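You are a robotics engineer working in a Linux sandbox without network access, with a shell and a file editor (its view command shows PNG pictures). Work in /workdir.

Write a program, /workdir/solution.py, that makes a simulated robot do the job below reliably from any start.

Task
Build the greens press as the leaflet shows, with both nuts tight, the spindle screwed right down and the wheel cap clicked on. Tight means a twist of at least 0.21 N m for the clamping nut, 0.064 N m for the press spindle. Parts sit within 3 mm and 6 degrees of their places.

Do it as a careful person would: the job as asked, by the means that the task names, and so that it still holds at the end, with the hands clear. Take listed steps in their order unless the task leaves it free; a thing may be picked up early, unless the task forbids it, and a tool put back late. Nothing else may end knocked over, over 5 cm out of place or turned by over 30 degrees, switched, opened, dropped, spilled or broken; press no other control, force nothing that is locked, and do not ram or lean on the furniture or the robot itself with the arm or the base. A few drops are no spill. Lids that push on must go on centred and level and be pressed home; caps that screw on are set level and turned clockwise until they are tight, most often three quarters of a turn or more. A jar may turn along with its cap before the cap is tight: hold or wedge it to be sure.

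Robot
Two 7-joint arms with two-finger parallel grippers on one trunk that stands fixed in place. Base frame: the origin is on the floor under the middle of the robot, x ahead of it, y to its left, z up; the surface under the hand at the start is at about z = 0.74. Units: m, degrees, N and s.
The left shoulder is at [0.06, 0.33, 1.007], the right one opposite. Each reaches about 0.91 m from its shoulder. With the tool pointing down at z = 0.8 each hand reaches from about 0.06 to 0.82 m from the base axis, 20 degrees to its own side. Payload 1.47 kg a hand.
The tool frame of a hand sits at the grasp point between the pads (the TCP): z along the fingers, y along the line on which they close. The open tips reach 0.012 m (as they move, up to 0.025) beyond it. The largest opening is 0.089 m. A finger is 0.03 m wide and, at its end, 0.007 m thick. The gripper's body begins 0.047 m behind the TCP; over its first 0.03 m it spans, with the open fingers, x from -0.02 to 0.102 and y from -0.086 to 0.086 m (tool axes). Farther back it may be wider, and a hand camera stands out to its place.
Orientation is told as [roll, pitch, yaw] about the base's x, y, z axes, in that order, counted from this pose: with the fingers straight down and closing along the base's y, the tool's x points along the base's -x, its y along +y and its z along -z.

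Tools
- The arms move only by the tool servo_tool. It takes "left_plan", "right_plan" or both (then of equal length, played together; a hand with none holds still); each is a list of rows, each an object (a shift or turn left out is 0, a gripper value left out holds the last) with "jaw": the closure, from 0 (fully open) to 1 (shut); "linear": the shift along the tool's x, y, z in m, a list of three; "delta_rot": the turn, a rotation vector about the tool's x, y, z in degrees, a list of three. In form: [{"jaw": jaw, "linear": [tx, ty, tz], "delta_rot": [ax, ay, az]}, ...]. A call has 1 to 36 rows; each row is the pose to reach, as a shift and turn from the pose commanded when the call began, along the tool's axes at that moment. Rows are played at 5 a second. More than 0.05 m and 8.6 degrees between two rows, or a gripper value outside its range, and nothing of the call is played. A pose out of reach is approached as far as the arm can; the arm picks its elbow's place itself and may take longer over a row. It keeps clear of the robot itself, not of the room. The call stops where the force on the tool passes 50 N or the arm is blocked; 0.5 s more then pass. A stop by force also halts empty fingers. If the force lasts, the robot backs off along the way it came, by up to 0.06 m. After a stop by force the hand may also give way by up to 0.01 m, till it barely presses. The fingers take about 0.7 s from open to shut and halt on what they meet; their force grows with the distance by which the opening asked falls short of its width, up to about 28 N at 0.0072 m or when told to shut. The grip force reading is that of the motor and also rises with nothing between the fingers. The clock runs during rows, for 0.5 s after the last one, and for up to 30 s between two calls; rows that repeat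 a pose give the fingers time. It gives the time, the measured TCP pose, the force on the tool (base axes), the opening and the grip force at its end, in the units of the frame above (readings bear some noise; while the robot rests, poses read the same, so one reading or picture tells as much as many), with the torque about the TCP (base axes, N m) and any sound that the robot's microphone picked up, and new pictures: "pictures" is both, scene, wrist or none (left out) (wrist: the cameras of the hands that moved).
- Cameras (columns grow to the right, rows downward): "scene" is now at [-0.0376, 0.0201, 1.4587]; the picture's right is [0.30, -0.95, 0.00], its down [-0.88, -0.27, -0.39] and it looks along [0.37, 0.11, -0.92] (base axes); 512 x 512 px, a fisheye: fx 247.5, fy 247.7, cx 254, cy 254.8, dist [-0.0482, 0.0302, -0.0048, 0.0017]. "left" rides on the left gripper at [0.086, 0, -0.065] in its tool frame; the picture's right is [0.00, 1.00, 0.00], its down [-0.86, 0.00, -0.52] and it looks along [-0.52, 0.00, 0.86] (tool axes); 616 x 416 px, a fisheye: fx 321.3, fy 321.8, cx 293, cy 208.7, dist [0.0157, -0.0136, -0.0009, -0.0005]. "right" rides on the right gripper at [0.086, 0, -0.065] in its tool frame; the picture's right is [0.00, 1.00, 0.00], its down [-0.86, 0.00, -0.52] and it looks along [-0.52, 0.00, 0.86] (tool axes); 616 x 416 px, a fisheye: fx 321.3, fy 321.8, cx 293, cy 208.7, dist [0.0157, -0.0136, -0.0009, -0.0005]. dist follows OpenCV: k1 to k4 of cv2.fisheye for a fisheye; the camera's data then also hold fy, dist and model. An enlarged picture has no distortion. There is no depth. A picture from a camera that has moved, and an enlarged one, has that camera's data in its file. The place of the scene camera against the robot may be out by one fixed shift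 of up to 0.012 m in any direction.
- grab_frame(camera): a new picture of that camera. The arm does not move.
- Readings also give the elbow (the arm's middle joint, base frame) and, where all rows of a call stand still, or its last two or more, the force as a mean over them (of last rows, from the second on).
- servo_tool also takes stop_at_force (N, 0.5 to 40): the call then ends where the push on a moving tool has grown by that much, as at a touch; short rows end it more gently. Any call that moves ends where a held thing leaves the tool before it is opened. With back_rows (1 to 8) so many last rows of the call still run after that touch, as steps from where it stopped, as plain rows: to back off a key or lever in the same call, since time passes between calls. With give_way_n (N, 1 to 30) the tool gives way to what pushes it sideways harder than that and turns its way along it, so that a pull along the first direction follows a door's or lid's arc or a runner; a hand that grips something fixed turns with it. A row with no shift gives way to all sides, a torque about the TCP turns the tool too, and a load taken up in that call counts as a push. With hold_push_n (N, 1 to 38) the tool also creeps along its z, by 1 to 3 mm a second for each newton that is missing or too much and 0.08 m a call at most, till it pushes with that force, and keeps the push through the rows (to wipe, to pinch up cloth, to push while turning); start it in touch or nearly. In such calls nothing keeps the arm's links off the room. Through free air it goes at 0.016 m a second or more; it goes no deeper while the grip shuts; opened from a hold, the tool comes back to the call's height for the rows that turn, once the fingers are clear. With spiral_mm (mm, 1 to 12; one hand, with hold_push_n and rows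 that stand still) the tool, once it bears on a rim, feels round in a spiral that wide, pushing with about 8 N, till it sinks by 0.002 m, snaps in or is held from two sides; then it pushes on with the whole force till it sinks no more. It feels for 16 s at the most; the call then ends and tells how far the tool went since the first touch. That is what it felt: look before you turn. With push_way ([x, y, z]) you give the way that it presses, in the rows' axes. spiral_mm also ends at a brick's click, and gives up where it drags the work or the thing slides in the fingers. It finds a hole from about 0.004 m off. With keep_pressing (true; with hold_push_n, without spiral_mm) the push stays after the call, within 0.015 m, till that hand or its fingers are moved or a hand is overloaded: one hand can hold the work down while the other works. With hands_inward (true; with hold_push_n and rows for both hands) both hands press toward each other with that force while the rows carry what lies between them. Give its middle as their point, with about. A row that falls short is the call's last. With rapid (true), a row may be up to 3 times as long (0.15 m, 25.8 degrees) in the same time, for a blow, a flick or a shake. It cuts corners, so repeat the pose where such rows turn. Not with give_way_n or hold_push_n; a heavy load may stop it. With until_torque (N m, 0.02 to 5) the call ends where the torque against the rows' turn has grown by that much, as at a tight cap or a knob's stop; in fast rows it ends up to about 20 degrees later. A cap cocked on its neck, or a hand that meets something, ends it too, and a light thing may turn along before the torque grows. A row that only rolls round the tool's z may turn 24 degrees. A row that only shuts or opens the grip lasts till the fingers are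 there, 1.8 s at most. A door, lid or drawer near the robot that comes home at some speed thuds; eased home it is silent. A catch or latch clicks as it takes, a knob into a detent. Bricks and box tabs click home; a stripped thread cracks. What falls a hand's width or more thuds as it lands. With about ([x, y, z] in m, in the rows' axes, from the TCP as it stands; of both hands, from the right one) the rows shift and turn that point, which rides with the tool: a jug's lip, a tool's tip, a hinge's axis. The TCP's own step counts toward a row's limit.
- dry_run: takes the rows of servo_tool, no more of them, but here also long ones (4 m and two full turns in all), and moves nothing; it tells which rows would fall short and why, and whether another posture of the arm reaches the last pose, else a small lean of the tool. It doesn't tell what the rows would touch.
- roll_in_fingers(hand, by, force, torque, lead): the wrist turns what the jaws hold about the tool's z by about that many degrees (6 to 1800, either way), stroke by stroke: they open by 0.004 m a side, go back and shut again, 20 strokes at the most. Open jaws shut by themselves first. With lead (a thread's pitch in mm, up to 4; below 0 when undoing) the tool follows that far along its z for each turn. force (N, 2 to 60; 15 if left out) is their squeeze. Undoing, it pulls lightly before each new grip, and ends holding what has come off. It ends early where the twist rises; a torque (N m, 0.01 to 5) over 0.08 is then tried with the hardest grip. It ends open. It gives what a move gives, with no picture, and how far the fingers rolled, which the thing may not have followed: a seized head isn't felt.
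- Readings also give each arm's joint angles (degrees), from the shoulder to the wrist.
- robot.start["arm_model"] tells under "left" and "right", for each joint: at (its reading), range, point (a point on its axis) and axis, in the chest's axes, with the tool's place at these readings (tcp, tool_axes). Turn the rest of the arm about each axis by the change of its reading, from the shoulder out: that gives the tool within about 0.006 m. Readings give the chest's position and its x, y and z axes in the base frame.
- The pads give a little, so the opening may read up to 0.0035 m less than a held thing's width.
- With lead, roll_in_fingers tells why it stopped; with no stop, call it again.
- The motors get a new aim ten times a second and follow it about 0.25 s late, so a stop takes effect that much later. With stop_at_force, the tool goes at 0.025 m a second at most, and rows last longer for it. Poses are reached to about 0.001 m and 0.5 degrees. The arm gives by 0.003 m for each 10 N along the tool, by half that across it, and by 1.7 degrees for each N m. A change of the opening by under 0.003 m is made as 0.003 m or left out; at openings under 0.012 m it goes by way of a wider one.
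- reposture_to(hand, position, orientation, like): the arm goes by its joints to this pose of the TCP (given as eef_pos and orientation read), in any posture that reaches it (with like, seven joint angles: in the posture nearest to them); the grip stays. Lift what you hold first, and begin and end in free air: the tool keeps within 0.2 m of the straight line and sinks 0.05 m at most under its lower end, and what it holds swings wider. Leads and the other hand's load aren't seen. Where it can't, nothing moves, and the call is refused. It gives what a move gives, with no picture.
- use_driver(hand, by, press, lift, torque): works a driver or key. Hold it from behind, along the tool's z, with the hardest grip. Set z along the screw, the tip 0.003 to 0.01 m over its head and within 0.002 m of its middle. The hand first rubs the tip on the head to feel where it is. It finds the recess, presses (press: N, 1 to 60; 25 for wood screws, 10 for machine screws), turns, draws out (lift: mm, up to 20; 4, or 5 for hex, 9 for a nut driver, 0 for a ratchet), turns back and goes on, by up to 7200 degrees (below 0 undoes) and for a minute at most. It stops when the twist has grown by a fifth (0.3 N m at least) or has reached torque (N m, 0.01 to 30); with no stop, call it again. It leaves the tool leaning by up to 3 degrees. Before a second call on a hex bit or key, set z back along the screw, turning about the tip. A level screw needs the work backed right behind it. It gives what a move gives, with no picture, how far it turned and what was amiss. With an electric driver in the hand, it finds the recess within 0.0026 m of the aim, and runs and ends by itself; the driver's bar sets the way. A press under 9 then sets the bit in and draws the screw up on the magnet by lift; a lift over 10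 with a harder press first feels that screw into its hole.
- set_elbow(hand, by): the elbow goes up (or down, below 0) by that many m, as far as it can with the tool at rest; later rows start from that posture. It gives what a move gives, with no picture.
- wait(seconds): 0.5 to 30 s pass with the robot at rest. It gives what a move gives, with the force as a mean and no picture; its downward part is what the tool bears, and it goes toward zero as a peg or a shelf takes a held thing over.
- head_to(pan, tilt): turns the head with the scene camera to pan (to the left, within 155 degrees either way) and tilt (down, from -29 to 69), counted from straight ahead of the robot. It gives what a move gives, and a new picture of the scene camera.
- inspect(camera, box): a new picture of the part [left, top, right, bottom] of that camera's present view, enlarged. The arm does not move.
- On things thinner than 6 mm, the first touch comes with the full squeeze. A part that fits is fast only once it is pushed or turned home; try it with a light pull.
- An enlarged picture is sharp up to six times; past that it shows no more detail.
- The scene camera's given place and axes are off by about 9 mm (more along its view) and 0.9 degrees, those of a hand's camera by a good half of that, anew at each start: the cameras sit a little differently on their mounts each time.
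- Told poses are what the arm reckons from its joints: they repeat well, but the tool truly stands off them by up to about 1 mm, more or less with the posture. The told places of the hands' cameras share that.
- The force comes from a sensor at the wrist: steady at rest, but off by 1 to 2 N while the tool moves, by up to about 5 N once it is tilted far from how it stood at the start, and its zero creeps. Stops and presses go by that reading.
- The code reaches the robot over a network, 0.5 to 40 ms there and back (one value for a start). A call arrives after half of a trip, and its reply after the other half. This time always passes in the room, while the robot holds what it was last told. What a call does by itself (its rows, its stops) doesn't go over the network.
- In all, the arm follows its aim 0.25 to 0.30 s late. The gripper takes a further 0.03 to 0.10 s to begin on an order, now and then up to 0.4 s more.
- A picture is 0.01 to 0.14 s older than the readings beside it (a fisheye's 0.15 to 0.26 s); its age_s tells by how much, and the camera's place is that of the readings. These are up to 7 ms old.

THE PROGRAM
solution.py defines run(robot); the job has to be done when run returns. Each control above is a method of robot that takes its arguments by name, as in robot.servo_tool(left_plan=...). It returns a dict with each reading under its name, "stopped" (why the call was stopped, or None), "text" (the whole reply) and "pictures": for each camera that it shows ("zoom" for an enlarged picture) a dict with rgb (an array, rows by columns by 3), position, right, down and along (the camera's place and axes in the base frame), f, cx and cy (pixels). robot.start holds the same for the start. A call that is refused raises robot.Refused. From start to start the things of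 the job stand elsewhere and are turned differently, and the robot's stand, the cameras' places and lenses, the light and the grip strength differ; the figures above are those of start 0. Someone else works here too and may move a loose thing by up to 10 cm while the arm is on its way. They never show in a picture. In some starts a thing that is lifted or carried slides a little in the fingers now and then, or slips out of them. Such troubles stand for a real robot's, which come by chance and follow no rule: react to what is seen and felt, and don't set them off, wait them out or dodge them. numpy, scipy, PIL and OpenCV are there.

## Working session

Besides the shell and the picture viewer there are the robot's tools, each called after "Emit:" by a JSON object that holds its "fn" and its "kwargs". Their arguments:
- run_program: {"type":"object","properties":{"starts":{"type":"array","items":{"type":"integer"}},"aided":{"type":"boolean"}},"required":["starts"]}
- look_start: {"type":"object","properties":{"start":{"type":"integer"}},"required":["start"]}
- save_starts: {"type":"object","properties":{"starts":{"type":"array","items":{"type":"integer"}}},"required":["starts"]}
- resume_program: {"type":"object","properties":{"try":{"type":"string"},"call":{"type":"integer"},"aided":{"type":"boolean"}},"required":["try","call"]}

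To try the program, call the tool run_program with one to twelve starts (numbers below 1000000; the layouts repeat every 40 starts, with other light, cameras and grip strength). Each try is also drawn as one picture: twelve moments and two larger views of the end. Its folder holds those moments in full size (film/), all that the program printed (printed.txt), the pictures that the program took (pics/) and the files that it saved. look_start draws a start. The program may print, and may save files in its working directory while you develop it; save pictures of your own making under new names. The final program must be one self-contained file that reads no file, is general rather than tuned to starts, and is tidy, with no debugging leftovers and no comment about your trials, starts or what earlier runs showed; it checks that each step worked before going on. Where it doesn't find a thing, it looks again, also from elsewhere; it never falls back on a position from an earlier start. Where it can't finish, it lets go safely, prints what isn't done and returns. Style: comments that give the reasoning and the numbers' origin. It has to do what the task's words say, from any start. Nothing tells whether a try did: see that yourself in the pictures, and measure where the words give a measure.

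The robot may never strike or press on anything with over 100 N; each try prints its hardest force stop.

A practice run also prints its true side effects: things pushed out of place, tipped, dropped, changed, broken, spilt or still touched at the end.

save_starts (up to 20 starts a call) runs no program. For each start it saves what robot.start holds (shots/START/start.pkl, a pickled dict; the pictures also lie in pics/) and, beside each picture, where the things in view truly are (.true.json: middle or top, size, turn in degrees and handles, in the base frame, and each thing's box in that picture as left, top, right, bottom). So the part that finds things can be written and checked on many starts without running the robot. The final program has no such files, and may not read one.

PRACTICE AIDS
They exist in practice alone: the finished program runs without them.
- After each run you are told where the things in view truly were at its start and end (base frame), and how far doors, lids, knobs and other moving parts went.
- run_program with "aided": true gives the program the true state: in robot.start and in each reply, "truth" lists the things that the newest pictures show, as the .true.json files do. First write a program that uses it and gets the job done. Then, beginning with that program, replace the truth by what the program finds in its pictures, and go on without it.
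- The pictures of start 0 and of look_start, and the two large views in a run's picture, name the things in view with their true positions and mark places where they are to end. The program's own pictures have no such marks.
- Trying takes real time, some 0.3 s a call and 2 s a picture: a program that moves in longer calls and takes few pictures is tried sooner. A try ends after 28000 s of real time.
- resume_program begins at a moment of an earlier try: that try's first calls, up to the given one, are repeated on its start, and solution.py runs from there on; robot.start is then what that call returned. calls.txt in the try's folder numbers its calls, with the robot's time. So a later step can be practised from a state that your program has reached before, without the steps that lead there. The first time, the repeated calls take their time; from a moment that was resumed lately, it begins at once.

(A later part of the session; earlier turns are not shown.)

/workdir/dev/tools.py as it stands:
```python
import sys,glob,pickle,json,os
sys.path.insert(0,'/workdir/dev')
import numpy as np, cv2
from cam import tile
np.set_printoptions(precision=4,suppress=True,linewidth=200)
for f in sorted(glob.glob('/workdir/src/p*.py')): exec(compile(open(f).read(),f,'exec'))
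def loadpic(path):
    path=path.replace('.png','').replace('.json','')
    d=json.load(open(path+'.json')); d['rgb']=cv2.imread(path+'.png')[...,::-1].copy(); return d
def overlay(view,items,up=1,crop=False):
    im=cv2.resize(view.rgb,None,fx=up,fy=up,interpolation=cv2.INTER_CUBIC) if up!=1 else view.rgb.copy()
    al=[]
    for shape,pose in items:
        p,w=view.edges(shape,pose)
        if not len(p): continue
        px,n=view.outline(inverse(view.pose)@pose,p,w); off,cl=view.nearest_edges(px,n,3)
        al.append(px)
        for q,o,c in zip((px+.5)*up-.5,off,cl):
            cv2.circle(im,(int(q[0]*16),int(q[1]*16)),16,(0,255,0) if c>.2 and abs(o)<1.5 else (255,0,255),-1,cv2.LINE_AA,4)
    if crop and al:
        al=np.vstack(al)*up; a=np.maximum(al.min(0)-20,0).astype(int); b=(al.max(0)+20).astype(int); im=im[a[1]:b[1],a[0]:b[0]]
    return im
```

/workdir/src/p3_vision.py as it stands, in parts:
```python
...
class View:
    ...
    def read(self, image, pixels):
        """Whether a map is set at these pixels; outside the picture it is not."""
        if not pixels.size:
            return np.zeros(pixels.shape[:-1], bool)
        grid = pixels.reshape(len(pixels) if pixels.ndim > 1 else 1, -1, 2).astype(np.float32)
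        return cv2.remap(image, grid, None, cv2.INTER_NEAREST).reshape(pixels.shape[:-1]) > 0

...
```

```bash
cd /workdir; cat /sys/fs/cgroup/memory.events /sys/fs/cgroup/memory.max /sys/fs/cgroup/memory.peak 2>&1 | head; dmesg 2>/dev/null | grep -i -E "oom|kill" | tail -8; cat runs/037_start124/printed.txt; echo; cat runs/037_start162/log.txt | cut -c1-260; cat dev/det.py dev/st.py dev/ov.py
```

```text
cat: /sys/fs/cgroup/memory.events: No such file or directory
cat: /sys/fs/cgroup/memory.max: No such file or directory
cat: /sys/fs/cgroup/memory.peak: No such file or directory

  cal hand wheel [-0.0024 -0.0037  0.0072  0.1147  0.0713 -0.2713] [2.5 -2.9 0.0|0.0 0.0 0.2] True
   #44 repos l {'position': [0.3286, 0.5499, 1.1004], 'orientation': [-0.2, -0.1, -139.8], 'like': [0, -25, 0, 120, 0, 85, 0]} z360.8 F [0.2, 0.1, 0.1] w 0.089  
  cal hand wheel [-0.0005  0.0036 -0.0013 -0.0799  0.1979 -0.34  ] [-3.6 -4.4 0.0|0.0 0.0 -0.0] True
  found cross beam (array([0.455, 0.161, 0.74 ]), 0, 80) 0.96 0.81
  found cross beam (array([0.376, 0.153, 0.74 ]), 0, 89) 0.81
  found hand wheel (array([ 0.424, -0.047,  0.74 ]), 0, 3) 0.86
  found press stand (array([0.625, 0.146, 0.74 ]), 0, 89) 0.87 0.38 0.30
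  found drip dish (array([0.663, 0.408, 0.74 ]), 0, 0) 0.75 0.21 0.08
  found press plate (array([ 0.675, -0.069,  0.74 ]), 0, 0) 0.92 0.27 0.22
  found strainer cup (array([0.429, 0.392, 0.74 ]), 0, 0) 0.51 0.09
  found cross trivet (array([0.553, 0.617, 0.74 ]), 0, 86) 0.65 0.12 0.12
  found leaflet (array([0.812, 0.186, 0.74 ]), 0, 4) 0.91
  found long sleeve (array([0.721, 0.591, 0.748]), 0, 0) 0.79 0.70 0.15
  found long sleeve (array([0.748, 0.542, 0.748]), 0, 0) 0.70 0.15 0.12
  found spindle block (array([ 0.676, -0.27 ,  0.74 ]), 0, 0) 0.80
  found square bush (array([ 0.469, -0.295,  0.74 ]), 0, 75) 0.69 0.15 0.13
  found clamping nut (array([ 0.569, -0.226,  0.74 ]), 0, 4) 0.86 0.85 0.15
  found clamping nut (array([ 0.476, -0.181,  0.74 ]), 0, -3) 0.85 0.15 0.07
  found thick washer (array([ 0.806, -0.096,  0.74 ]), 0, 0) 0.78 0.73 0.11
  found thick washer (array([ 0.385, -0.26 ,  0.74 ]), 0, 0) 0.73 0.11 0.08
  found wheel cap (array([ 0.382, -0.159,  0.74 ]), 0, 0) 0.77 0.27 0.21
  found press spindle (array([ 0.806, -0.244,  0.747]), 80, -71) 0.65 0.42 0.35
  found short spacer (array([ 0.467, -0.231,  0.74 ]), 0, 0) 0.68 0.41 0.16
  found short spacer (array([ 0.337, -0.25 ,  0.74 ]), 0, 0) 0.41 0.16 0.10
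  cal hand wheel [-0.0009 -0.0003 -0.0002 -0.0865  0.121  -0.037 ] [-1.8 -2.0 0.0|0.0 0.0 0.0] True
  cal hand wheel [ 0.0001  0.0011  0.0003  0.1526 -0.0174 -0.2402] [0.9 0.5 0.0|0.0 0.0 0.2] True
STATE s call 86
 move press spindle right [ 0.806 -0.244  0.747] [-68.   0.  15.] [90. -0. -0.] roomy stage [ 0.5375 -0.0962] 22.9s call 86
  o1 sight spindle [-0.6 -0.4 0.0|0.0 0.0 0.6] 0.76
  o2 take spindle [-0.1 -0.1 0.0|0.0 0.0 0.1] 0.90
  o3 feel_load spindle [0.1 -1.2 0.0|-0.0 -0.0 -0.1] 0.87
    SLID [0.1 0.1 0.8|0.2 0.1 -0.0] 0.88 w30.7
  o5 let_go spindle [0.1 -0.2 0.0|-0.0 -0.0 0.1] 0.82
 move press spindle right [ 0.538 -0.096  0.747] [ 90. -10.  -0.] [30. 70. -0.] roomy stage [ 0.5375 -0.045 ] 1.7s call 107
  o6 sight spindle [-0.1 -0.3 0.0|0.0 0.0 -0.1] 0.79
  o7 take spindle [0.3 0.1 0.0|-0.0 0.0 0.2] 0.90
  o8 feel_load spindle [1.1 0.7 0.0|0.0 0.0 0.0] 0.79
    SLID [0.6 -0.2 3.4|-0.2 -0.3 0.0] 0.85 w30.7
   #122 servo r {'stop_at_force': 5} z77.7 F [0.5, -0.5, 0.1] w 0.0307 stopped in row 9 (right hand): FORCE;  
   #124 servo r {'stop_at_force': 10} z77.6 F [0.7, -0.8, 0.8] w 0.0307 stopped in row 3 (right hand): FORCE;  
   #125 servo r {'hold_push_n': 8, 'spiral_mm': 4} z76.7 F [1.6, 0.5, 5.7] w 0.0307 the right tool went since the first touch: [-0.0005, 0.0001, -0.0006] 
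   #128 servo r {'hold_push_n': 8, 'spiral_mm': 4} z73.9 F [2.5, -0.6, 6.1] w 0.0307 the right tool went since the first touch: [-0.0002, -0.0004, -0.0032] 
  o10 let_go spindle [-3.8 0.4 0.0|-0.0 0.0 0.0] 0.28
TROUBLE the press spindle isn't where it was put
Mishap: the press spindle isn't where it was put.
  found cross beam (array([0.456, 0.162, 0.74 ]), 0, 80) 0.88 0.81
  found cross beam (array([0.375, 0.153, 0.74 ]), 0, 89) 0.81
  found hand wheel (array([ 0.424, -0.047,  0.74 ]), 0, 3) 0.88
  found drip dish (array([0.663, 0.408, 0.74 ]), 0, 0) 0.74 0.23 0.22
  found press plate (array([ 0.675, -0.069,  0.74 ]), 0, 0) 0.92 0.27 0.00
  found strainer cup (array([0.43 , 0.392, 0.74 ]), 0, 0) 0.52 0.07 0.07
  found cross trivet (array([0.553, 0.616, 0.74 ]), 0, 86) 0.70 0.11 0.11
  found long sleeve (array([0.748, 0.542, 0.748]), 0, 0) 0.78 0.73 0.17
  found long sleeve (array([0.721, 0.591, 0.748]), 0, 0) 0.73 0.17 0.17
  found square bush (array([ 0.469, -0.295,  0.74 ]), 0, 76) 0.69 0.13 0.13
  found clamping nut (array([ 0.476, -0.182,  0.74 ]), 0, -3) 0.92 0.89 0.10
  found clamping nut (array([ 0.57 , -0.226,  0.74 ]), 0, 5) 0.89 0.10 0.05
  found thick washer (array([ 0.386, -0.261,  0.74 ]), 0, 0) 0.89 0.71 0.11
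  found thick washer (array([ 0.806, -0.096,  0.74 ]), 0, 0) 0.71 0.11
  found wheel cap (array([ 0.383, -0.159,  0.74 ]), 0, 0) 0.80 0.21 0.21
  found press spindle (array([ 0.527, -0.059,  0.747]), 80, 39) 0.54 0.38 0.37
  found short spacer (array([ 0.468, -0.232,  0.74 ]), 0, 0) 0.68 0.46 0.19
  found short spacer (array([ 0.339, -0.25 ,  0.74 ]), 0, 0) 0.46 0.19 0.14
 move press spindle right [ 0.527 -0.059  0.747] [44. -9. 15.] [30. 70. -0.] roomy stage [ 0.5375 -0.045 ] 1.8s call 159
  o11 sight spindle [-6.6 5.9 0.0|0.0 0.0 -7.4] 0.75
 move press spindle right [ 0.52  -0.054  0.747] [37. -9. 15.] [30. 70. -0.] roomy stage [ 0.5375 -0.045 ] 1.8s call 163
  o12 sight spindle [-0.1 -0.0 0.0|-0.0 -0.0 0.0] 0.77
  o13 take spindle [0.7 0.1 0.0|-0.0 -0.0 -0.0] 0.94
  o14 feel_load spindle [1.3 0.5 0.0|-0.0 -0.0 0.1] 0.88
    SLID [0.5 0.2 3.0|0.1 -0.2 -0.0] 0.81 w31.7
   #178 servo r {'stop_at_force': 5} z76.5 F [0.8, 0.0, -0.3] w 0.0317 stopped in row 9 (right hand): FORCE;  
   #180 servo r {'stop_at_force': 10} z76.4 F [0.4, -0.3, 0.3] w 0.0317 stopped in row 3 (right hand): FORCE;  
   #181 servo r {'hold_push_n': 8, 'spiral_mm': 4} z75.5 F [0.2, 0.2, 7.4] w 0.0314 the right tool went since the first touch: [-0.0008, 0.0, -0.001] 
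   #184 servo r {'hold_push_n': 8, 'spiral_mm': 4} z72.8 F [1.6, 1.0, 4.5] w 0.0307 the right tool went since the first touch: [-0.0002, 0.001, -0.003] 
  o16 let_go spindle [-3.0 0.0 0.0|0.0 -0.0 -0.0] 0.28
TROUBLE the press spindle isn't where it was put
Mishap: the press spindle isn't where it was put.
  found cross beam (array([0.454, 0.162, 0.74 ]), 0, 80) 0.92 0.79
  found cross beam (array([0.374, 0.153, 0.74 ]), 0, 89) 0.79
  found hand wheel (array([ 0.423, -0.047,  0.74 ]), 0, 3) 0.87
  found drip dish (array([0.662, 0.408, 0.74 ]), 0, 0) 0.71 0.22 0.20
  found press plate (array([ 0.673, -0.069,  0.74 ]), 0, 0) 0.86 0.27
  found strainer cup (array([0.429, 0.392, 0.74 ]), 0, 0) 0.51 0.12 0.06
  found cross trivet (array([0.552, 0.617, 0.74 ]), 0, 86) 0.69 0.23
  found long sleeve (array([0.748, 0.543, 0.748]), 0, 0) 0.83 0.79 0.17
  found long sleeve (array([0.72 , 0.592, 0.748]), 0, 0) 0.79 0.17 0.16
  found square bush (array([ 0.468, -0.296,  0.74 ]), 0, 76) 0.68 0.14 0.14
  found clamping nut (array([ 0.475, -0.182,  0.74 ]), 0, -3) 0.86 0.82 0.07
  found clamping nut (array([ 0.568, -0.226,  0.74 ]), 0, 5) 0.82 0.07 0.07
  found thick washer (array([ 0.385, -0.26 ,  0.74 ]), 0, 0) 0.84 0.74 0.15
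  found thick washer (array([ 0.805, -0.096,  0.74 ]), 0, 0) 0.74 0.15
  found wheel cap (array([ 0.381, -0.159,  0.74 ]), 0, 0) 0.73 0.28 0.24
  found press spindle (array([ 0.521, -0.054,  0.747]), 80, 33) 0.69 0.48 0.35
  found short spacer (array([ 0.466, -0.232,  0.74 ]), 0, 0) 0.61 0.49 0.16
  found short spacer (array([ 0.337, -0.25 ,  0.74 ]), 0, 0) 0.49 0.16 0.12
 move press spindle right [ 0.521 -0.054  0.747] [38. -9. 15.] [30. 70. -0.] roomy stage [ 0.535 -0.045] 2.3s call 213
  o17 sight spindle [-1.3 0.1 0.0|0.0 -0.0 -1.4] 0.75
  o18 take spindle [0.4 1.0 0.0|-0.0 -0.0 -0.6] 0.93
  o19 feel_load spindle [1.2 0.1 0.0|0.0 -0.0 0.0] 0.84
    SLID [0.1 0.4 2.6|0.4 0.1 0.0] 0.78 w32.0
   #230 servo r {'stop_at_force': 5} z76.6 F [-0.4, -0.1, -0.2] w 0.032 stopped in row 9 (right hand): FORCE;  
   #233 servo r {'hold_push_n': 8, 'spiral_mm': 4} z75.9 F [2.1, 2.2, 4.8] w 0.032 the right tool went since the first touch: [-0.0005, -0.0004, -0.0006] 
   #236 servo r {'hold_push_n': 8, 'spiral_mm': 4} z72.4 F [1.5, 0.2, 5.9] w 0.0317 the right tool went since the first touch: [-0.0013, 0.0008, -0.0034] 
  o21 let_go spindle [1.2 2.1 0.0|-0.0 0.0 0.0] 0.32
 move press spindle left [ 0.534 -0.042  0.74 ] [-45.   0.  -0.] [-16.   0.  -0.] roomy last 0.1s call 241
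  o22 sight spindle [-11.2 -8.6 0.0|0.0 -0.0 -0.0] 0.22
TROUBLE the press spindle isn't where it was
Mishap: the press spindle isn't where it was.
  found cross beam (array([0.455, 0.161, 0.74 ]), 0, 80) 0.96 0.82
  found cross beam (array([0.375, 0.152, 0.74 ]), 0, 89) 0.82
  found hand wheel (array([ 0.424, -0.047,  0.74 ]), 0, 3) 0.88
  found drip dish (array([0.662, 0.408, 0.74 ]), 0, 0) 0.75 0.17 0.04
  found press plate (array([ 0.674, -0.069,  0.74 ]), 0, 0) 0.92 0.21
  found strainer cup (array([0.429, 0.392, 0.74 ]), 0, 0) 0.49 0.09
  found cross trivet (array([0.553, 0.617, 0.74 ]), 0, 86) 0.63 0.13
  found long sleeve (array([0.721, 0.591, 0.748]), 0, 0) 0.87 0.80 0.15
  found long sleeve (array([0.748, 0.542, 0.748]), 0, 0) 0.80 0.15 0.14
  found square bush (array([ 0.47 , -0.296,  0.74 ]), 0, 77) 0.79 0.15 0.13
  found clamping nut (array([ 0.476, -0.182,  0.74 ]), 0, -3) 0.93 0.91 0.14
  found clamping nut (array([ 0.569, -0.226,  0.74 ]), 0, 5) 0.91 0.14 0.04
  found thick washer (array([ 0.385, -0.261,  0.74 ]), 0, 0) 0.83 0.72 0.13
  found thick washer (array([ 0.806, -0.096,  0.74 ]), 0, 0) 0.72 0.13 0.12
  found wheel cap (array([ 0.382, -0.159,  0.74 ]), 0, 0) 0.76 0.26 0.25
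  found press spindle (array([ 0.519, -0.058,  0.747]), 80, 35) 0.67 0.40 0.37
  found short spacer (array([ 0.468, -0.232,  0.74 ]), 0, 0) 0.67 0.43 0.16
  found short spacer (array([ 0.337, -0.25 ,  0.74 ]), 0, 0) 0.43 0.16 0.10
 move press spindle right [ 0.519 -0.058  0.747] [40. -9. 15.] [30. 70. -0.] roomy stage [ 0.5375 -0.045 ] 1.9s call 270
  o23 sight spindle [-2.4 0.6 0.0|-0.0 0.0 -2.2] 0.79
  o24 take spindle [0.5 -0.4 0.0|-0.0 -0.0 -0.1] 0.94
  o25 feel_load spindle [1.1 0.2 0.0|-0.0 -0.0 0.1] 0.85
    SLID [0.1 0.3 2.8|0.4 0.1 -0.0] 0.85 w31.7
   #285 servo r {'stop_at_force': 5} z76.5 F [0.1, 0.6, -0.3] w 0.0317 stopped in row 9 (right hand): FORCE;  
   #288 servo r {'hold_push_n': 8, 'spiral_mm': 4} z75.9 F [-0.5, 0.1, 7.8] w 0.0314 the right tool went since the first touch: [-0.0005, -0.0008, -0.0007] 
   #291 servo r {'hold_push_n': 8, 'spiral_mm': 4} z71.7 F [-0.4, 1.9, 4.8] w 0.0307 the right tool went since the first touch: [0.0041, -0.0014, -0.0041] 
  o27 let_go spindle [-0.7 3.7 0.0|0.0 -0.0 -0.0] 0.31
 move press spindle left [ 0.541 -0.044  0.74 ] [-45.   0.  -0.] [-16.   0.  -0.] roomy last 0.1s call 296
  o28 sight spindle [-10.8 -10.0 0.0|-0.0 0.0 0.0] 0.21
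TROUBLE the press spindle isn't where it was
Mishap: the press spindle isn't where it was.
  found cross beam (array([0.455, 0.161, 0.74 ]), 0, 80) 0.92 0.79
  found cross beam (array([0.375, 0.152, 0.74 ]), 0, 89) 0.79
  found hand wheel (array([ 0.424, -0.047,  0.74 ]), 0, 3) 0.90
  found drip dish (array([0.663, 0.408, 0.74 ]), 0, 0) 0.74 0.23 0.22
  found press plate (array([ 0.675, -0.069,  0.74 ]), 0, 0) 0.91 0.27 0.00
  found strainer cup (array([0.43 , 0.392, 0.74 ]), 0, 0) 0.51 0.07
  found cross trivet (array([0.553, 0.616, 0.74 ]), 0, 86) 0.70 0.11 0.10
  found long sleeve (array([0.721, 0.591, 0.748]), 0, 0) 0.77 0.76 0.18
  found long sleeve (array([0.748, 0.542, 0.748]), 0, 0) 0.76 0.18 0.17
  found square bush (array([ 0.469, -0.295,  0.74 ]), 0, 76) 0.69 0.19 0.12
  found clamping nut (array([ 0.476, -0.182,  0.74 ]), 0, -3) 0.92 0.87 0.07
  found clamping nut (array([ 0.57 , -0.226,  0.74 ]), 0, 5) 0.87 0.07 0.05
  found thick washer (array([ 0.386, -0.261,  0.74 ]), 0, 0) 0.87 0.71 0.12
  found thick washer (array([ 0.806, -0.096,  0.74 ]), 0, 0) 0.71 0.12
  found wheel cap (array([ 0.383, -0.159,  0.74 ]), 0, 0) 0.81 0.23 0.23
  found press spindle None 0.73 0.40 0.36
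  found short spacer (array([ 0.468, -0.232,  0.74 ]), 0, 0) 0.66 0.48 0.24
  found short spacer (array([ 0.339, -0.25 ,  0.74 ]), 0, 0) 0.48 0.24 0.10
  found press spindle (array([0.698, 0.889, 0.747]), 80, 95) 0.67 0.41 0.34
TROUBLE no hand can take the press spindle to its place
Mishap: no hand can take the press spindle to its place.
  found cross beam (array([0.455, 0.161, 0.74 ]), 0, 80) 0.95 0.82
  found cross beam (array([0.375, 0.153, 0.74 ]), 0, 89) 0.82
  found hand wheel (array([ 0.424, -0.047,  0.74 ]), 0, 3) 0.89
  found drip dish (array([0.663, 0.408, 0.74 ]), 0, 0) 0.76 0.23 0.03
  found press plate (array([ 0.674, -0.069,  0.74 ]), 0, 0) 0.92 0.18
  found strainer cup (array([0.429, 0.392, 0.74 ]), 0, 0) 0.51 0.09
  found cross trivet (array([0.553, 0.617, 0.74 ]), 0, 86) 0.63 0.13 0.13
  found long sleeve (array([0.721, 0.592, 0.748]), 0, 0) 0.88 0.76 0.16
  found long sleeve (array([0.748, 0.543, 0.748]), 0, 0) 0.76 0.16 0.14
  found square bush (array([ 0.47 , -0.296,  0.74 ]), 0, 76) 0.72 0.17 0.13
  found clamping nut (array([ 0.476, -0.182,  0.74 ]), 0, -3) 0.92 0.80 0.05
  found clamping nut (array([ 0.57 , -0.226,  0.74 ]), 0, 54) 0.80 0.05
  found thick washer (array([ 0.385, -0.261,  0.74 ]), 0, 0) 0.79 0.74 0.11
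  found thick washer (array([ 0.806, -0.096,  0.74 ]), 0, 0) 0.74 0.11
  found wheel cap (array([ 0.382, -0.159,  0.74 ]), 0, 0) 0.78 0.24 0.20
  found press spindle None 0.69 0.40 0.37
  found short spacer (array([ 0.468, -0.232,  0.74 ]), 0, 0) 0.71 0.46 0.22
  found short spacer (array([ 0.337, -0.251,  0.74 ]), 0, 0) 0.46 0.22 0.10
  found press spindle (array([0.694, 0.805, 0.747]), 80, 94) 0.70 0.37 0.37
 move press spindle left [0.694 0.805 0.747] [-1. 29. 12.] [-0.  0. 10.] roomy stage [ 0.5375 -0.0962] 22.2s call 395
  o29 sight spindle [-9.9 9.4 0.0|0.0 0.0 -4.9] 0.24
TROUBLE the press spindle isn't where it was
Mishap: the press spindle isn't where it was.
TROUBLE it went wrong too often
Traceback (most recent call last):
  File "solution.py", line 1783, in run
    else: _run(robot)
          ~~~~^^^^^^^
  File "solution.py", line 1795, in _run
    w=Press(robot); w.insist(w.take_stock); w.insist(stage,w); say('STAGED')
                                            ~~~~~~~~^^^^^^^^^
  File "solution.py", line 1616, in insist
    raise Trouble("it went wrong too often")
<run_path>.Trouble: it went wrong too often

calls 399 t1634 jmax [170.  69. 166. 148.  58. 107. 154.]
exec(open('/workdir/dev/st.py').read())
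import time
def views_of(a):
    if '_' in a: return int(a.split('start')[1].split(':')[0]),[unpack(v) for v in pickle.load(open('/workdir/runs/%s/survey%s.pkl'%tuple((a+':').split(':')[:2]),'rb'))]
    return int(a),cal_log(int(a))[0]
DET=[[]]; _d=Survey.detect
def detect(s,*a):
    r=_d(s,*a); DET[0]=r; return r
Survey.detect=detect
for a in sys.argv[1:]:
    n,V=views_of(a); T=truth(n); w=Workplace(Fake()); w.survey=Survey(V); t0=time.time(); out=[]
    for sh,c in KIT.items():
        for i in range(c):
            k=len(w.things); w.pick_out(sh,.15); r=DET[0]
            e=min([apart(w.things[k].pose,q) for s,q in T if s is sh]+[9]) if len(w.things)>k else -1
            sc=[s for s,_ in r]+[0,0]
            if sc[0]<.5 or (i==c-1 and sc[1]>.6*sc[0]) or not(0<=e<.008 or e==9) or sh is SPINDLE: out.append('%s %.2f|%.2f %s'%(sh.name.split()[-1],sc[0],sc[1],'e%.0f'%(e*1e3) if e<9 else (w.things[k].middle().round(2),round(lean(w.things[k].pose)))))
    print(a,'%.0fs'%(time.time()-t0),'; '.join(out),flush=True); show(w,f'/tmp/d{n}.png')
exec(open('/workdir/dev/sv.py').read())
class Fake:
    def __init__(s): s.start=pickle.load(open('/workdir/shots/0/start.pkl','rb'))
def state(run,tag):
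    folder=glob.glob(f'/workdir/runs/{run}*')[0]
    d=pickle.load(open(f'{folder}/state_{tag}.pkl','rb')); w=Workplace(Fake())
    w.things=[Thing(SHAPES[n],p) for n,p,_ in d['things']]; w.loose=[t for t,(_,_,l) in zip(w.things,d['things']) if l]
    w.survey=Survey([unpack(v) for v in pickle.load(open(f'{folder}/survey.pkl','rb'))])
    return w,[w.things[i] for i in d['extra'] or []]
def show(w,path='/tmp/v.png',cols=3):
    ims=[]
    for v in w.survey.views:
        v.hidden_by=[]; ims.append(overlay(v,[(t.shape,t.pose) for t in w.things]))
    while len(ims)%cols: ims.append(ims[0]*0)
    cv2.imwrite(path,np.vstack([np.hstack(ims[i:i+cols]) for i in range(0,len(ims),cols)])[...,::-1])
import sys,glob,cv2,numpy as np
d=glob.glob('/workdir/runs/%s*'%sys.argv[1])[0]; ids=[int(a) for a in sys.argv[2:]]
ims=[cv2.imread('%s/o%03d.jpg'%(d,i)) for i in ids]; n=min(4,len(ims)); H=420 if len(ims)>2 else 600
ims=[cv2.resize(i,None,fx=H/max(i.shape[:2]),fy=H/max(i.shape[:2]),interpolation=cv2.INTER_AREA) for i in ims]
ims=[np.pad(i,((0,H-i.shape[0]),(0,H-i.shape[1]),(0,0))) for i in ims]
while len(ims)%n: ims.append(ims[0]*0)
cv2.imwrite('/tmp/v.png',np.vstack([np.hstack(ims[i:i+n]) for i in range(0,len(ims),n)]))
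```

```bash
cd /workdir; python3 dev/ov.py 037_start162 6 7 8 9 10 15 16 21; grep -h -E "move press|SLID|let_go|feel_load|TROUBLE|servo" runs/037_start120/log.txt runs/037_start125/log.txt runs/037_start129/log.txt runs/037_start13[01]/log.txt | cut -c1-220
```

```text
 move press spindle right [ 0.659 -0.353  0.747] [117. -19.  16.] [30. 60. -0.] tight stage [ 0.66   -0.0675] 3.8s call 85
  o3 feel_load spindle [1.4 0.3 0.0|-0.0 -0.0 -0.0] 0.90
    SLID [2.3 1.0 3.8|1.0 -2.0 0.0] 0.69 w30.7
   #100 servo r {'stop_at_force': 5} z69.8 F [-0.2, -0.8, 0.0] w 0.0307 stopped in row 18 (right hand): FORCE;  
   #103 servo r {'hold_push_n': 8, 'spiral_mm': 4} z69.1 F [1.0, 0.0, 5.9] w 0.0307 the right tool went since the first touch: [0.0002, 0.0004, -0.0007] 
   #106 servo r {'hold_push_n': 8, 'spiral_mm': 4} z65.3 F [0.8, -2.4, 6.5] w 0.0307 the right tool went since the first touch: [-0.0006, 0.0013, -0.0038] 
  o5 let_go spindle [0.4 3.0 0.0|-0.0 -0.0 -0.0] 0.37
 move press spindle left [ 0.661 -0.064  0.74 ] [-30.  10.  -0.] [-29.  10.  -0.] roomy last 0.1s call 111
TROUBLE the press spindle isn't where it was
 move press spindle right [ 0.64  -0.077  0.747] [-59.   0.  10.] [-0.  0. 10.] roomy stage [ 0.66   -0.1162] 23.8s call 141
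  o9 feel_load spindle [3.7 0.2 0.0|0.0 -0.0 -2.0] 0.69
    SLID [0.5 0.3 -5.8|0.3 -0.7 0.0] 0.49 w15.9
  o11 let_go spindle [5.7 -0.6 0.0|-0.0 0.0 -5.0] 0.68
 move press spindle right [ 0.665 -0.118  0.747] [ 80.  -9. -15.] [60. 70. -0.] roomy stage [ 0.66  -0.065] 1.7s call 161
  o14 feel_load spindle [0.4 0.9 0.0|-0.0 0.0 -0.0] 0.88
    SLID [0.3 0.4 2.1|0.3 -0.3 0.0] 0.92 w31.6
   #176 servo r {'stop_at_force': 5} z66.8 F [0.5, -0.5, 0.2] w 0.0316 stopped in row 9 (right hand): FORCE;  
   #179 servo r {'hold_push_n': 8, 'spiral_mm': 4} z65.3 F [1.6, 0.5, 6.4] w 0.0307 the right tool went since the first touch: [-0.0005, 0.0004, -0.0009] 
  o16 let_go spindle [-2.3 -4.0 0.0|0.0 0.0 -0.0] 0.78
 move press spindle left [ 0.659 -0.067  0.74 ] [-30.  10.  -0.] [-29.  10.  -0.] roomy last 0.1s call 184
 move press spindle right [ 0.721 -0.001  0.747] [-7. 30. -0.] [45. 30. -0.] roomy stage [ 0.4913 -0.1637] 27.4s call 83
  o3 feel_load spindle [0.0 0.1 0.0|-0.0 0.0 -0.0] 0.84
   #98 servo r {'stop_at_force': 5} z30.7 F [-0.3, -0.1, 0.2] w 0.0317 stopped in row 9 (right hand): FORCE;  
  o4 let_go spindle [0.3 -0.9 0.0|-0.0 -0.0 -1.3] 0.71
 move press spindle right [ 0.492 -0.165  0.747] [ 44. -30.  -0.] [30. 50. -0.] roomy stage [ 0.5275 -0.1275] 1.7s call 103
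  o7 feel_load spindle [1.2 0.7 0.0|-0.0 0.0 0.0] 0.78
    SLID [-1.9 -1.3 2.7|-1.3 1.9 0.0] 0.51 w31.7
   #117 servo r {'stop_at_force': 5} z70.9 F [-0.7, -0.4, -0.3] w 0.0317 stopped in row 9 (right hand): FORCE;  
  o9 let_go spindle [3.1 2.0 0.0|0.0 0.0 -0.0] 0.83
 move press spindle left [ 0.532 -0.125  0.74 ] [-45.  -0.  -0.] [-16.   0.  -0.] roomy last 0.1s call 122
 move press spindle left [ 0.608 -0.147  0.747] [-146.   -9.   15.] [-30.  70.  -0.] roomy stage [ 0.5825 -0.1725] 5.4s call 84
  o3 feel_load spindle [0.5 -0.6 0.0|0.0 0.0 0.0] 0.88
  o4 let_go spindle [0.6 -0.6 0.0|0.0 0.0 -0.0] 0.78
 move press spindle left [ 0.583 -0.173  0.74 ] [-45.  20.  -0.] [-19.  20.  -0.] roomy last 0.1s call 106
 move press spindle right [ 0.901 -0.358  0.747] [-40.  30.  -0.] [210. -50.  -0.] roomy stage [0.625 0.325] 2.5s call 82
  o3 feel_load spindle [8.2 4.4 0.0|0.0 0.0 -0.0] 0.73
    SLID [0.8 0.1 0.4|0.1 -0.6 -0.0] 0.73 w32.1
  o5 let_go spindle [2.7 1.9 0.0|-0.0 -0.0 0.0] 0.87
 move press spindle left [0.628 0.327 0.74 ] [ 0.  0. -0.] [-19.   0.  -0.] roomy last 0.1s call 103
 move press spindle right [ 0.92  -0.233  0.747] [13. 30. -0.] [ 30. -50.  -0.] roomy stage [ 0.4175 -0.15  ] 2.6s call 83
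 move press spindle right [ 0.919 -0.226  0.747] [19. 30. -0.] [ 30. -50.  -0.] roomy stage [ 0.4175 -0.15  ] 7.6s call 86
   #91 servo r {'stop_at_force': 5} z28.8 F [-0.2, 0.1, 0.8] w 0.0472 stopped in row 11 (right hand): FORCE;  
  o4 feel_load spindle [-33.0 -19.9 0.0|0.0 -0.0 -0.0] 0.64
    SLID [-1.1 -0.8 0.4|-0.6 0.9 0.0] 0.65 w30.8
   #100 servo r {'stop_at_force': 5} z82.0 F [1.1, -0.3, -0.7] w 0.0308 stopped in row 8 (right hand): FORCE;  
  o6 let_go spindle [-1.3 -1.1 0.0|-0.0 0.0 -0.0] 0.90
 move press spindle left [ 0.417 -0.152  0.74 ] [-60.  -0.  -0.] [-17.   0.  -0.] roomy last 0.1s call 105
```

View /tmp/v.png

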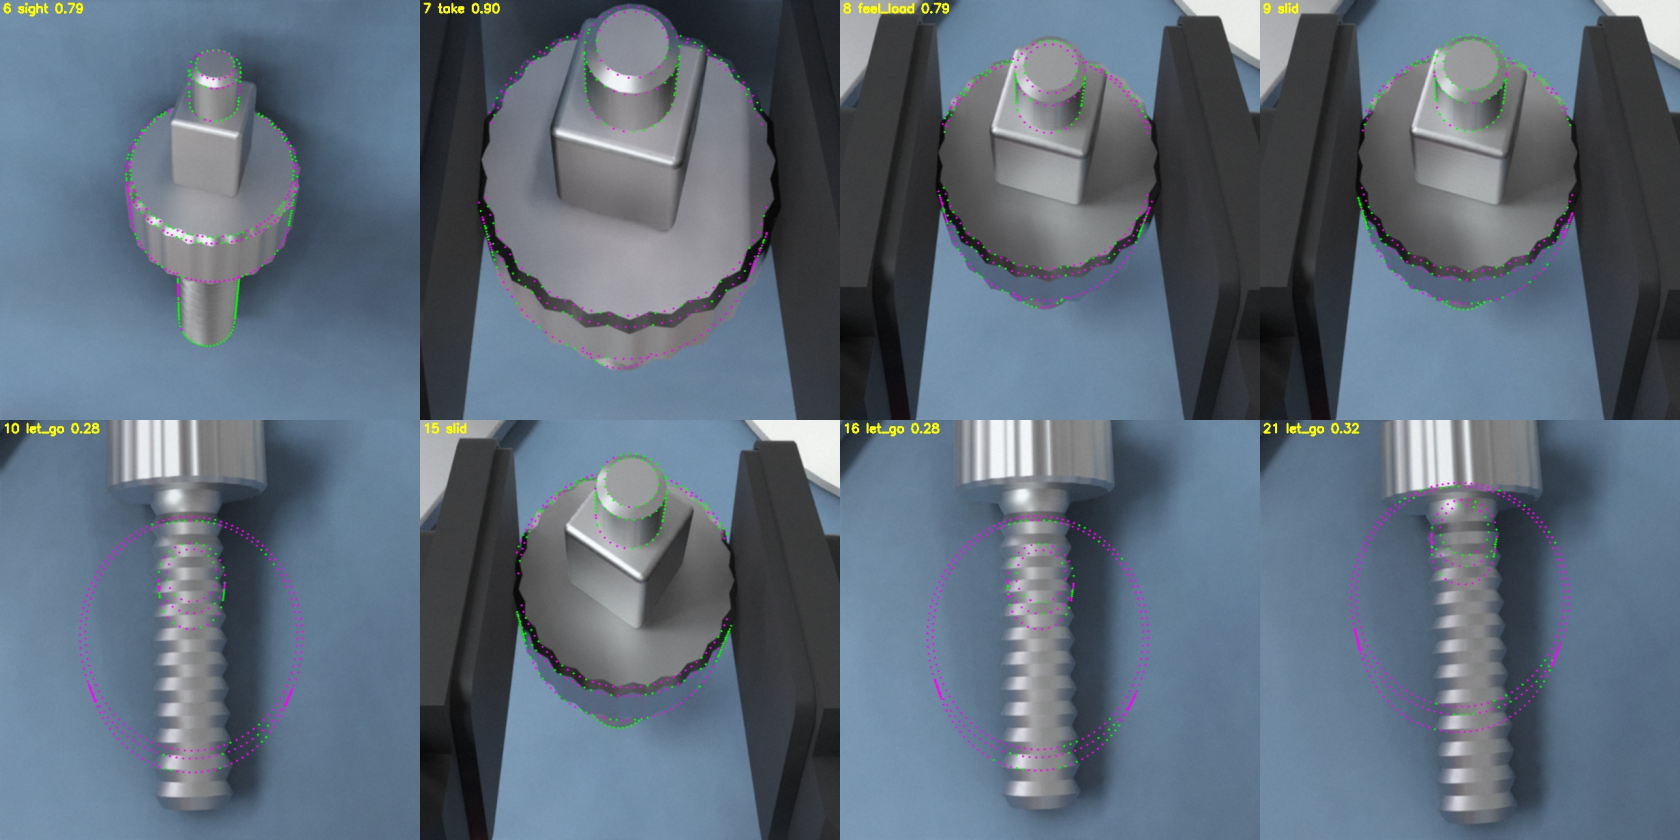

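```bash
cd /workdir; cp -r src src_bak3; cat dev/ed.py; cat dev/sv.py | head -40; cat > /tmp/e1.py <<'EOF'
exec(open('/workdir/dev/ed.py').read())
EOF
grep -n "coloured\|\.colours" -r src dev | cut -c1-150
```

```text
def sub(f,a,b,n=1):
    s=open(f).read(); assert s.count(a)>=1,(f,a); open(f,'w').write(s.replace(a,b) if n==0 else s.replace(a,b,n))
def between(f,a,b,new):
    s=open(f).read(); i=s.index(a); j=s.index(b,i); open(f,'w').write(s[:i]+new+s[j:])
exec(open('/workdir/dev/tools.py').read())
def survey_log(n):
    f=[g for g in sorted(glob.glob(f'/workdir/runs/01[0-4]_start{n}/log.pkl'))][-1]
    return pickle.load(open(f,'rb'))
NAMES={'press stand':STAND,'drip dish':DISH,'cross trivet':TRIVET,'strainer cup':CUP,'press plate':PLATE,'long sleeve':SLEEVE,'cross beam':BEAM,'short spacer':SPACER,'thick washer':WASHER,'square bush':BUSH,'hand wheel':WHEEL,'clamping nut':NUT}
def truth(n):
    out={}
    for f in glob.glob(f'/workdir/shots/{n%40}/pics/*.true.json'):
        d=json.load(open(f)); d=d if isinstance(d,list) else d.get('things',d)
        for t in d:
            if t['name'] in NAMES:
                out[(t['name'],round(t['centre'][0],2),round(t['centre'][1],2))]=(NAMES[t['name']],standing(*t['centre'][:2],t['foot_top_z'][0],t['yaw']+(30 if 'nut' in t['name'] else 0)))
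    return list(out.values())
def unpack(d):
    v=View.__new__(View); v.__dict__.update(d); v.tone=cv2.GaussianBlur(np.log(v.rgb.astype(np.float32)+30),(0,0),.8); v.colours={}; v.hidden_by=[]
    v.correct(inverse(v.told)@v.pose); return v
def cal_log(n,run='012'):
    d=pickle.load(open(f'/workdir/runs/{run}_start{n}/log.pkl','rb'))
    return [unpack(v) for v in d['views']],{k:([unpack(v) for v in c],p,f) for k,(c,p,f) in d['cal'].items()}
SHAPES={v.name:v for v in list(globals().values()) if isinstance(v,Shape) and v is not SQUARED_SPINDLE}
def looks(run):
    out=[]
    for i,who,v,name,p0,p,sup,hid in pickle.load(open(glob.glob(f'/workdir/runs/{run}*/looks.pkl')[0],'rb')):
        v=unpack(v); v.hidden_by=[Thing(SHAPES[n],q) for n,q in hid]; out.append((i,who,v,SHAPES[name],p0,p,sup))
    return out
def mm(a,b):
    d=np.r_[(a[:3,3]-b[:3,3])*1e3,Rotation.from_matrix(a[:3,:3]@b[:3,:3].T).as_rotvec(degrees=True)]
    return '[%.1f %.1f %.1f|%.1f %.1f %.1f]'%tuple(d)
src/p4_find.py:16:        blue = sum(view.read(view.coloured("table"), pixels) * weight - 0.5 * weight
src/p4_find.py:46:                own = view.read(view.coloured(colour), pixels)
src/p4_find.py:47:                ground = view.read(view.coloured("table") | view.coloured("wood"), pixels)
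src/p3_vision.py:30:        self.hand, self.colours = hand, {}
src/p3_vision.py:44:    def coloured(self, name):
src/p3_vision.py:46:        if not self.colours:
src/p3_vision.py:53:            self.colours = {key: np.all((hue > low) & (hue < high), axis=2).astype(np.uint8)
src/p3_vision.py:55:        return self.colours[name]
dev/sv.py:15:    v=View.__new__(View); v.__dict__.update(d); v.tone=cv2.GaussianBlur(np.log(v.rgb.astype(np.float32)+30),(0,0),.8); v.colours={}; v.hi
dev/h_base.py:36:    v=View.__new__(View); v.__dict__.update(d); v.tone=cv2.GaussianBlur(np.log(v.rgb.astype(np.float32)+30),(0,0),.8); v.colours={}; 
```

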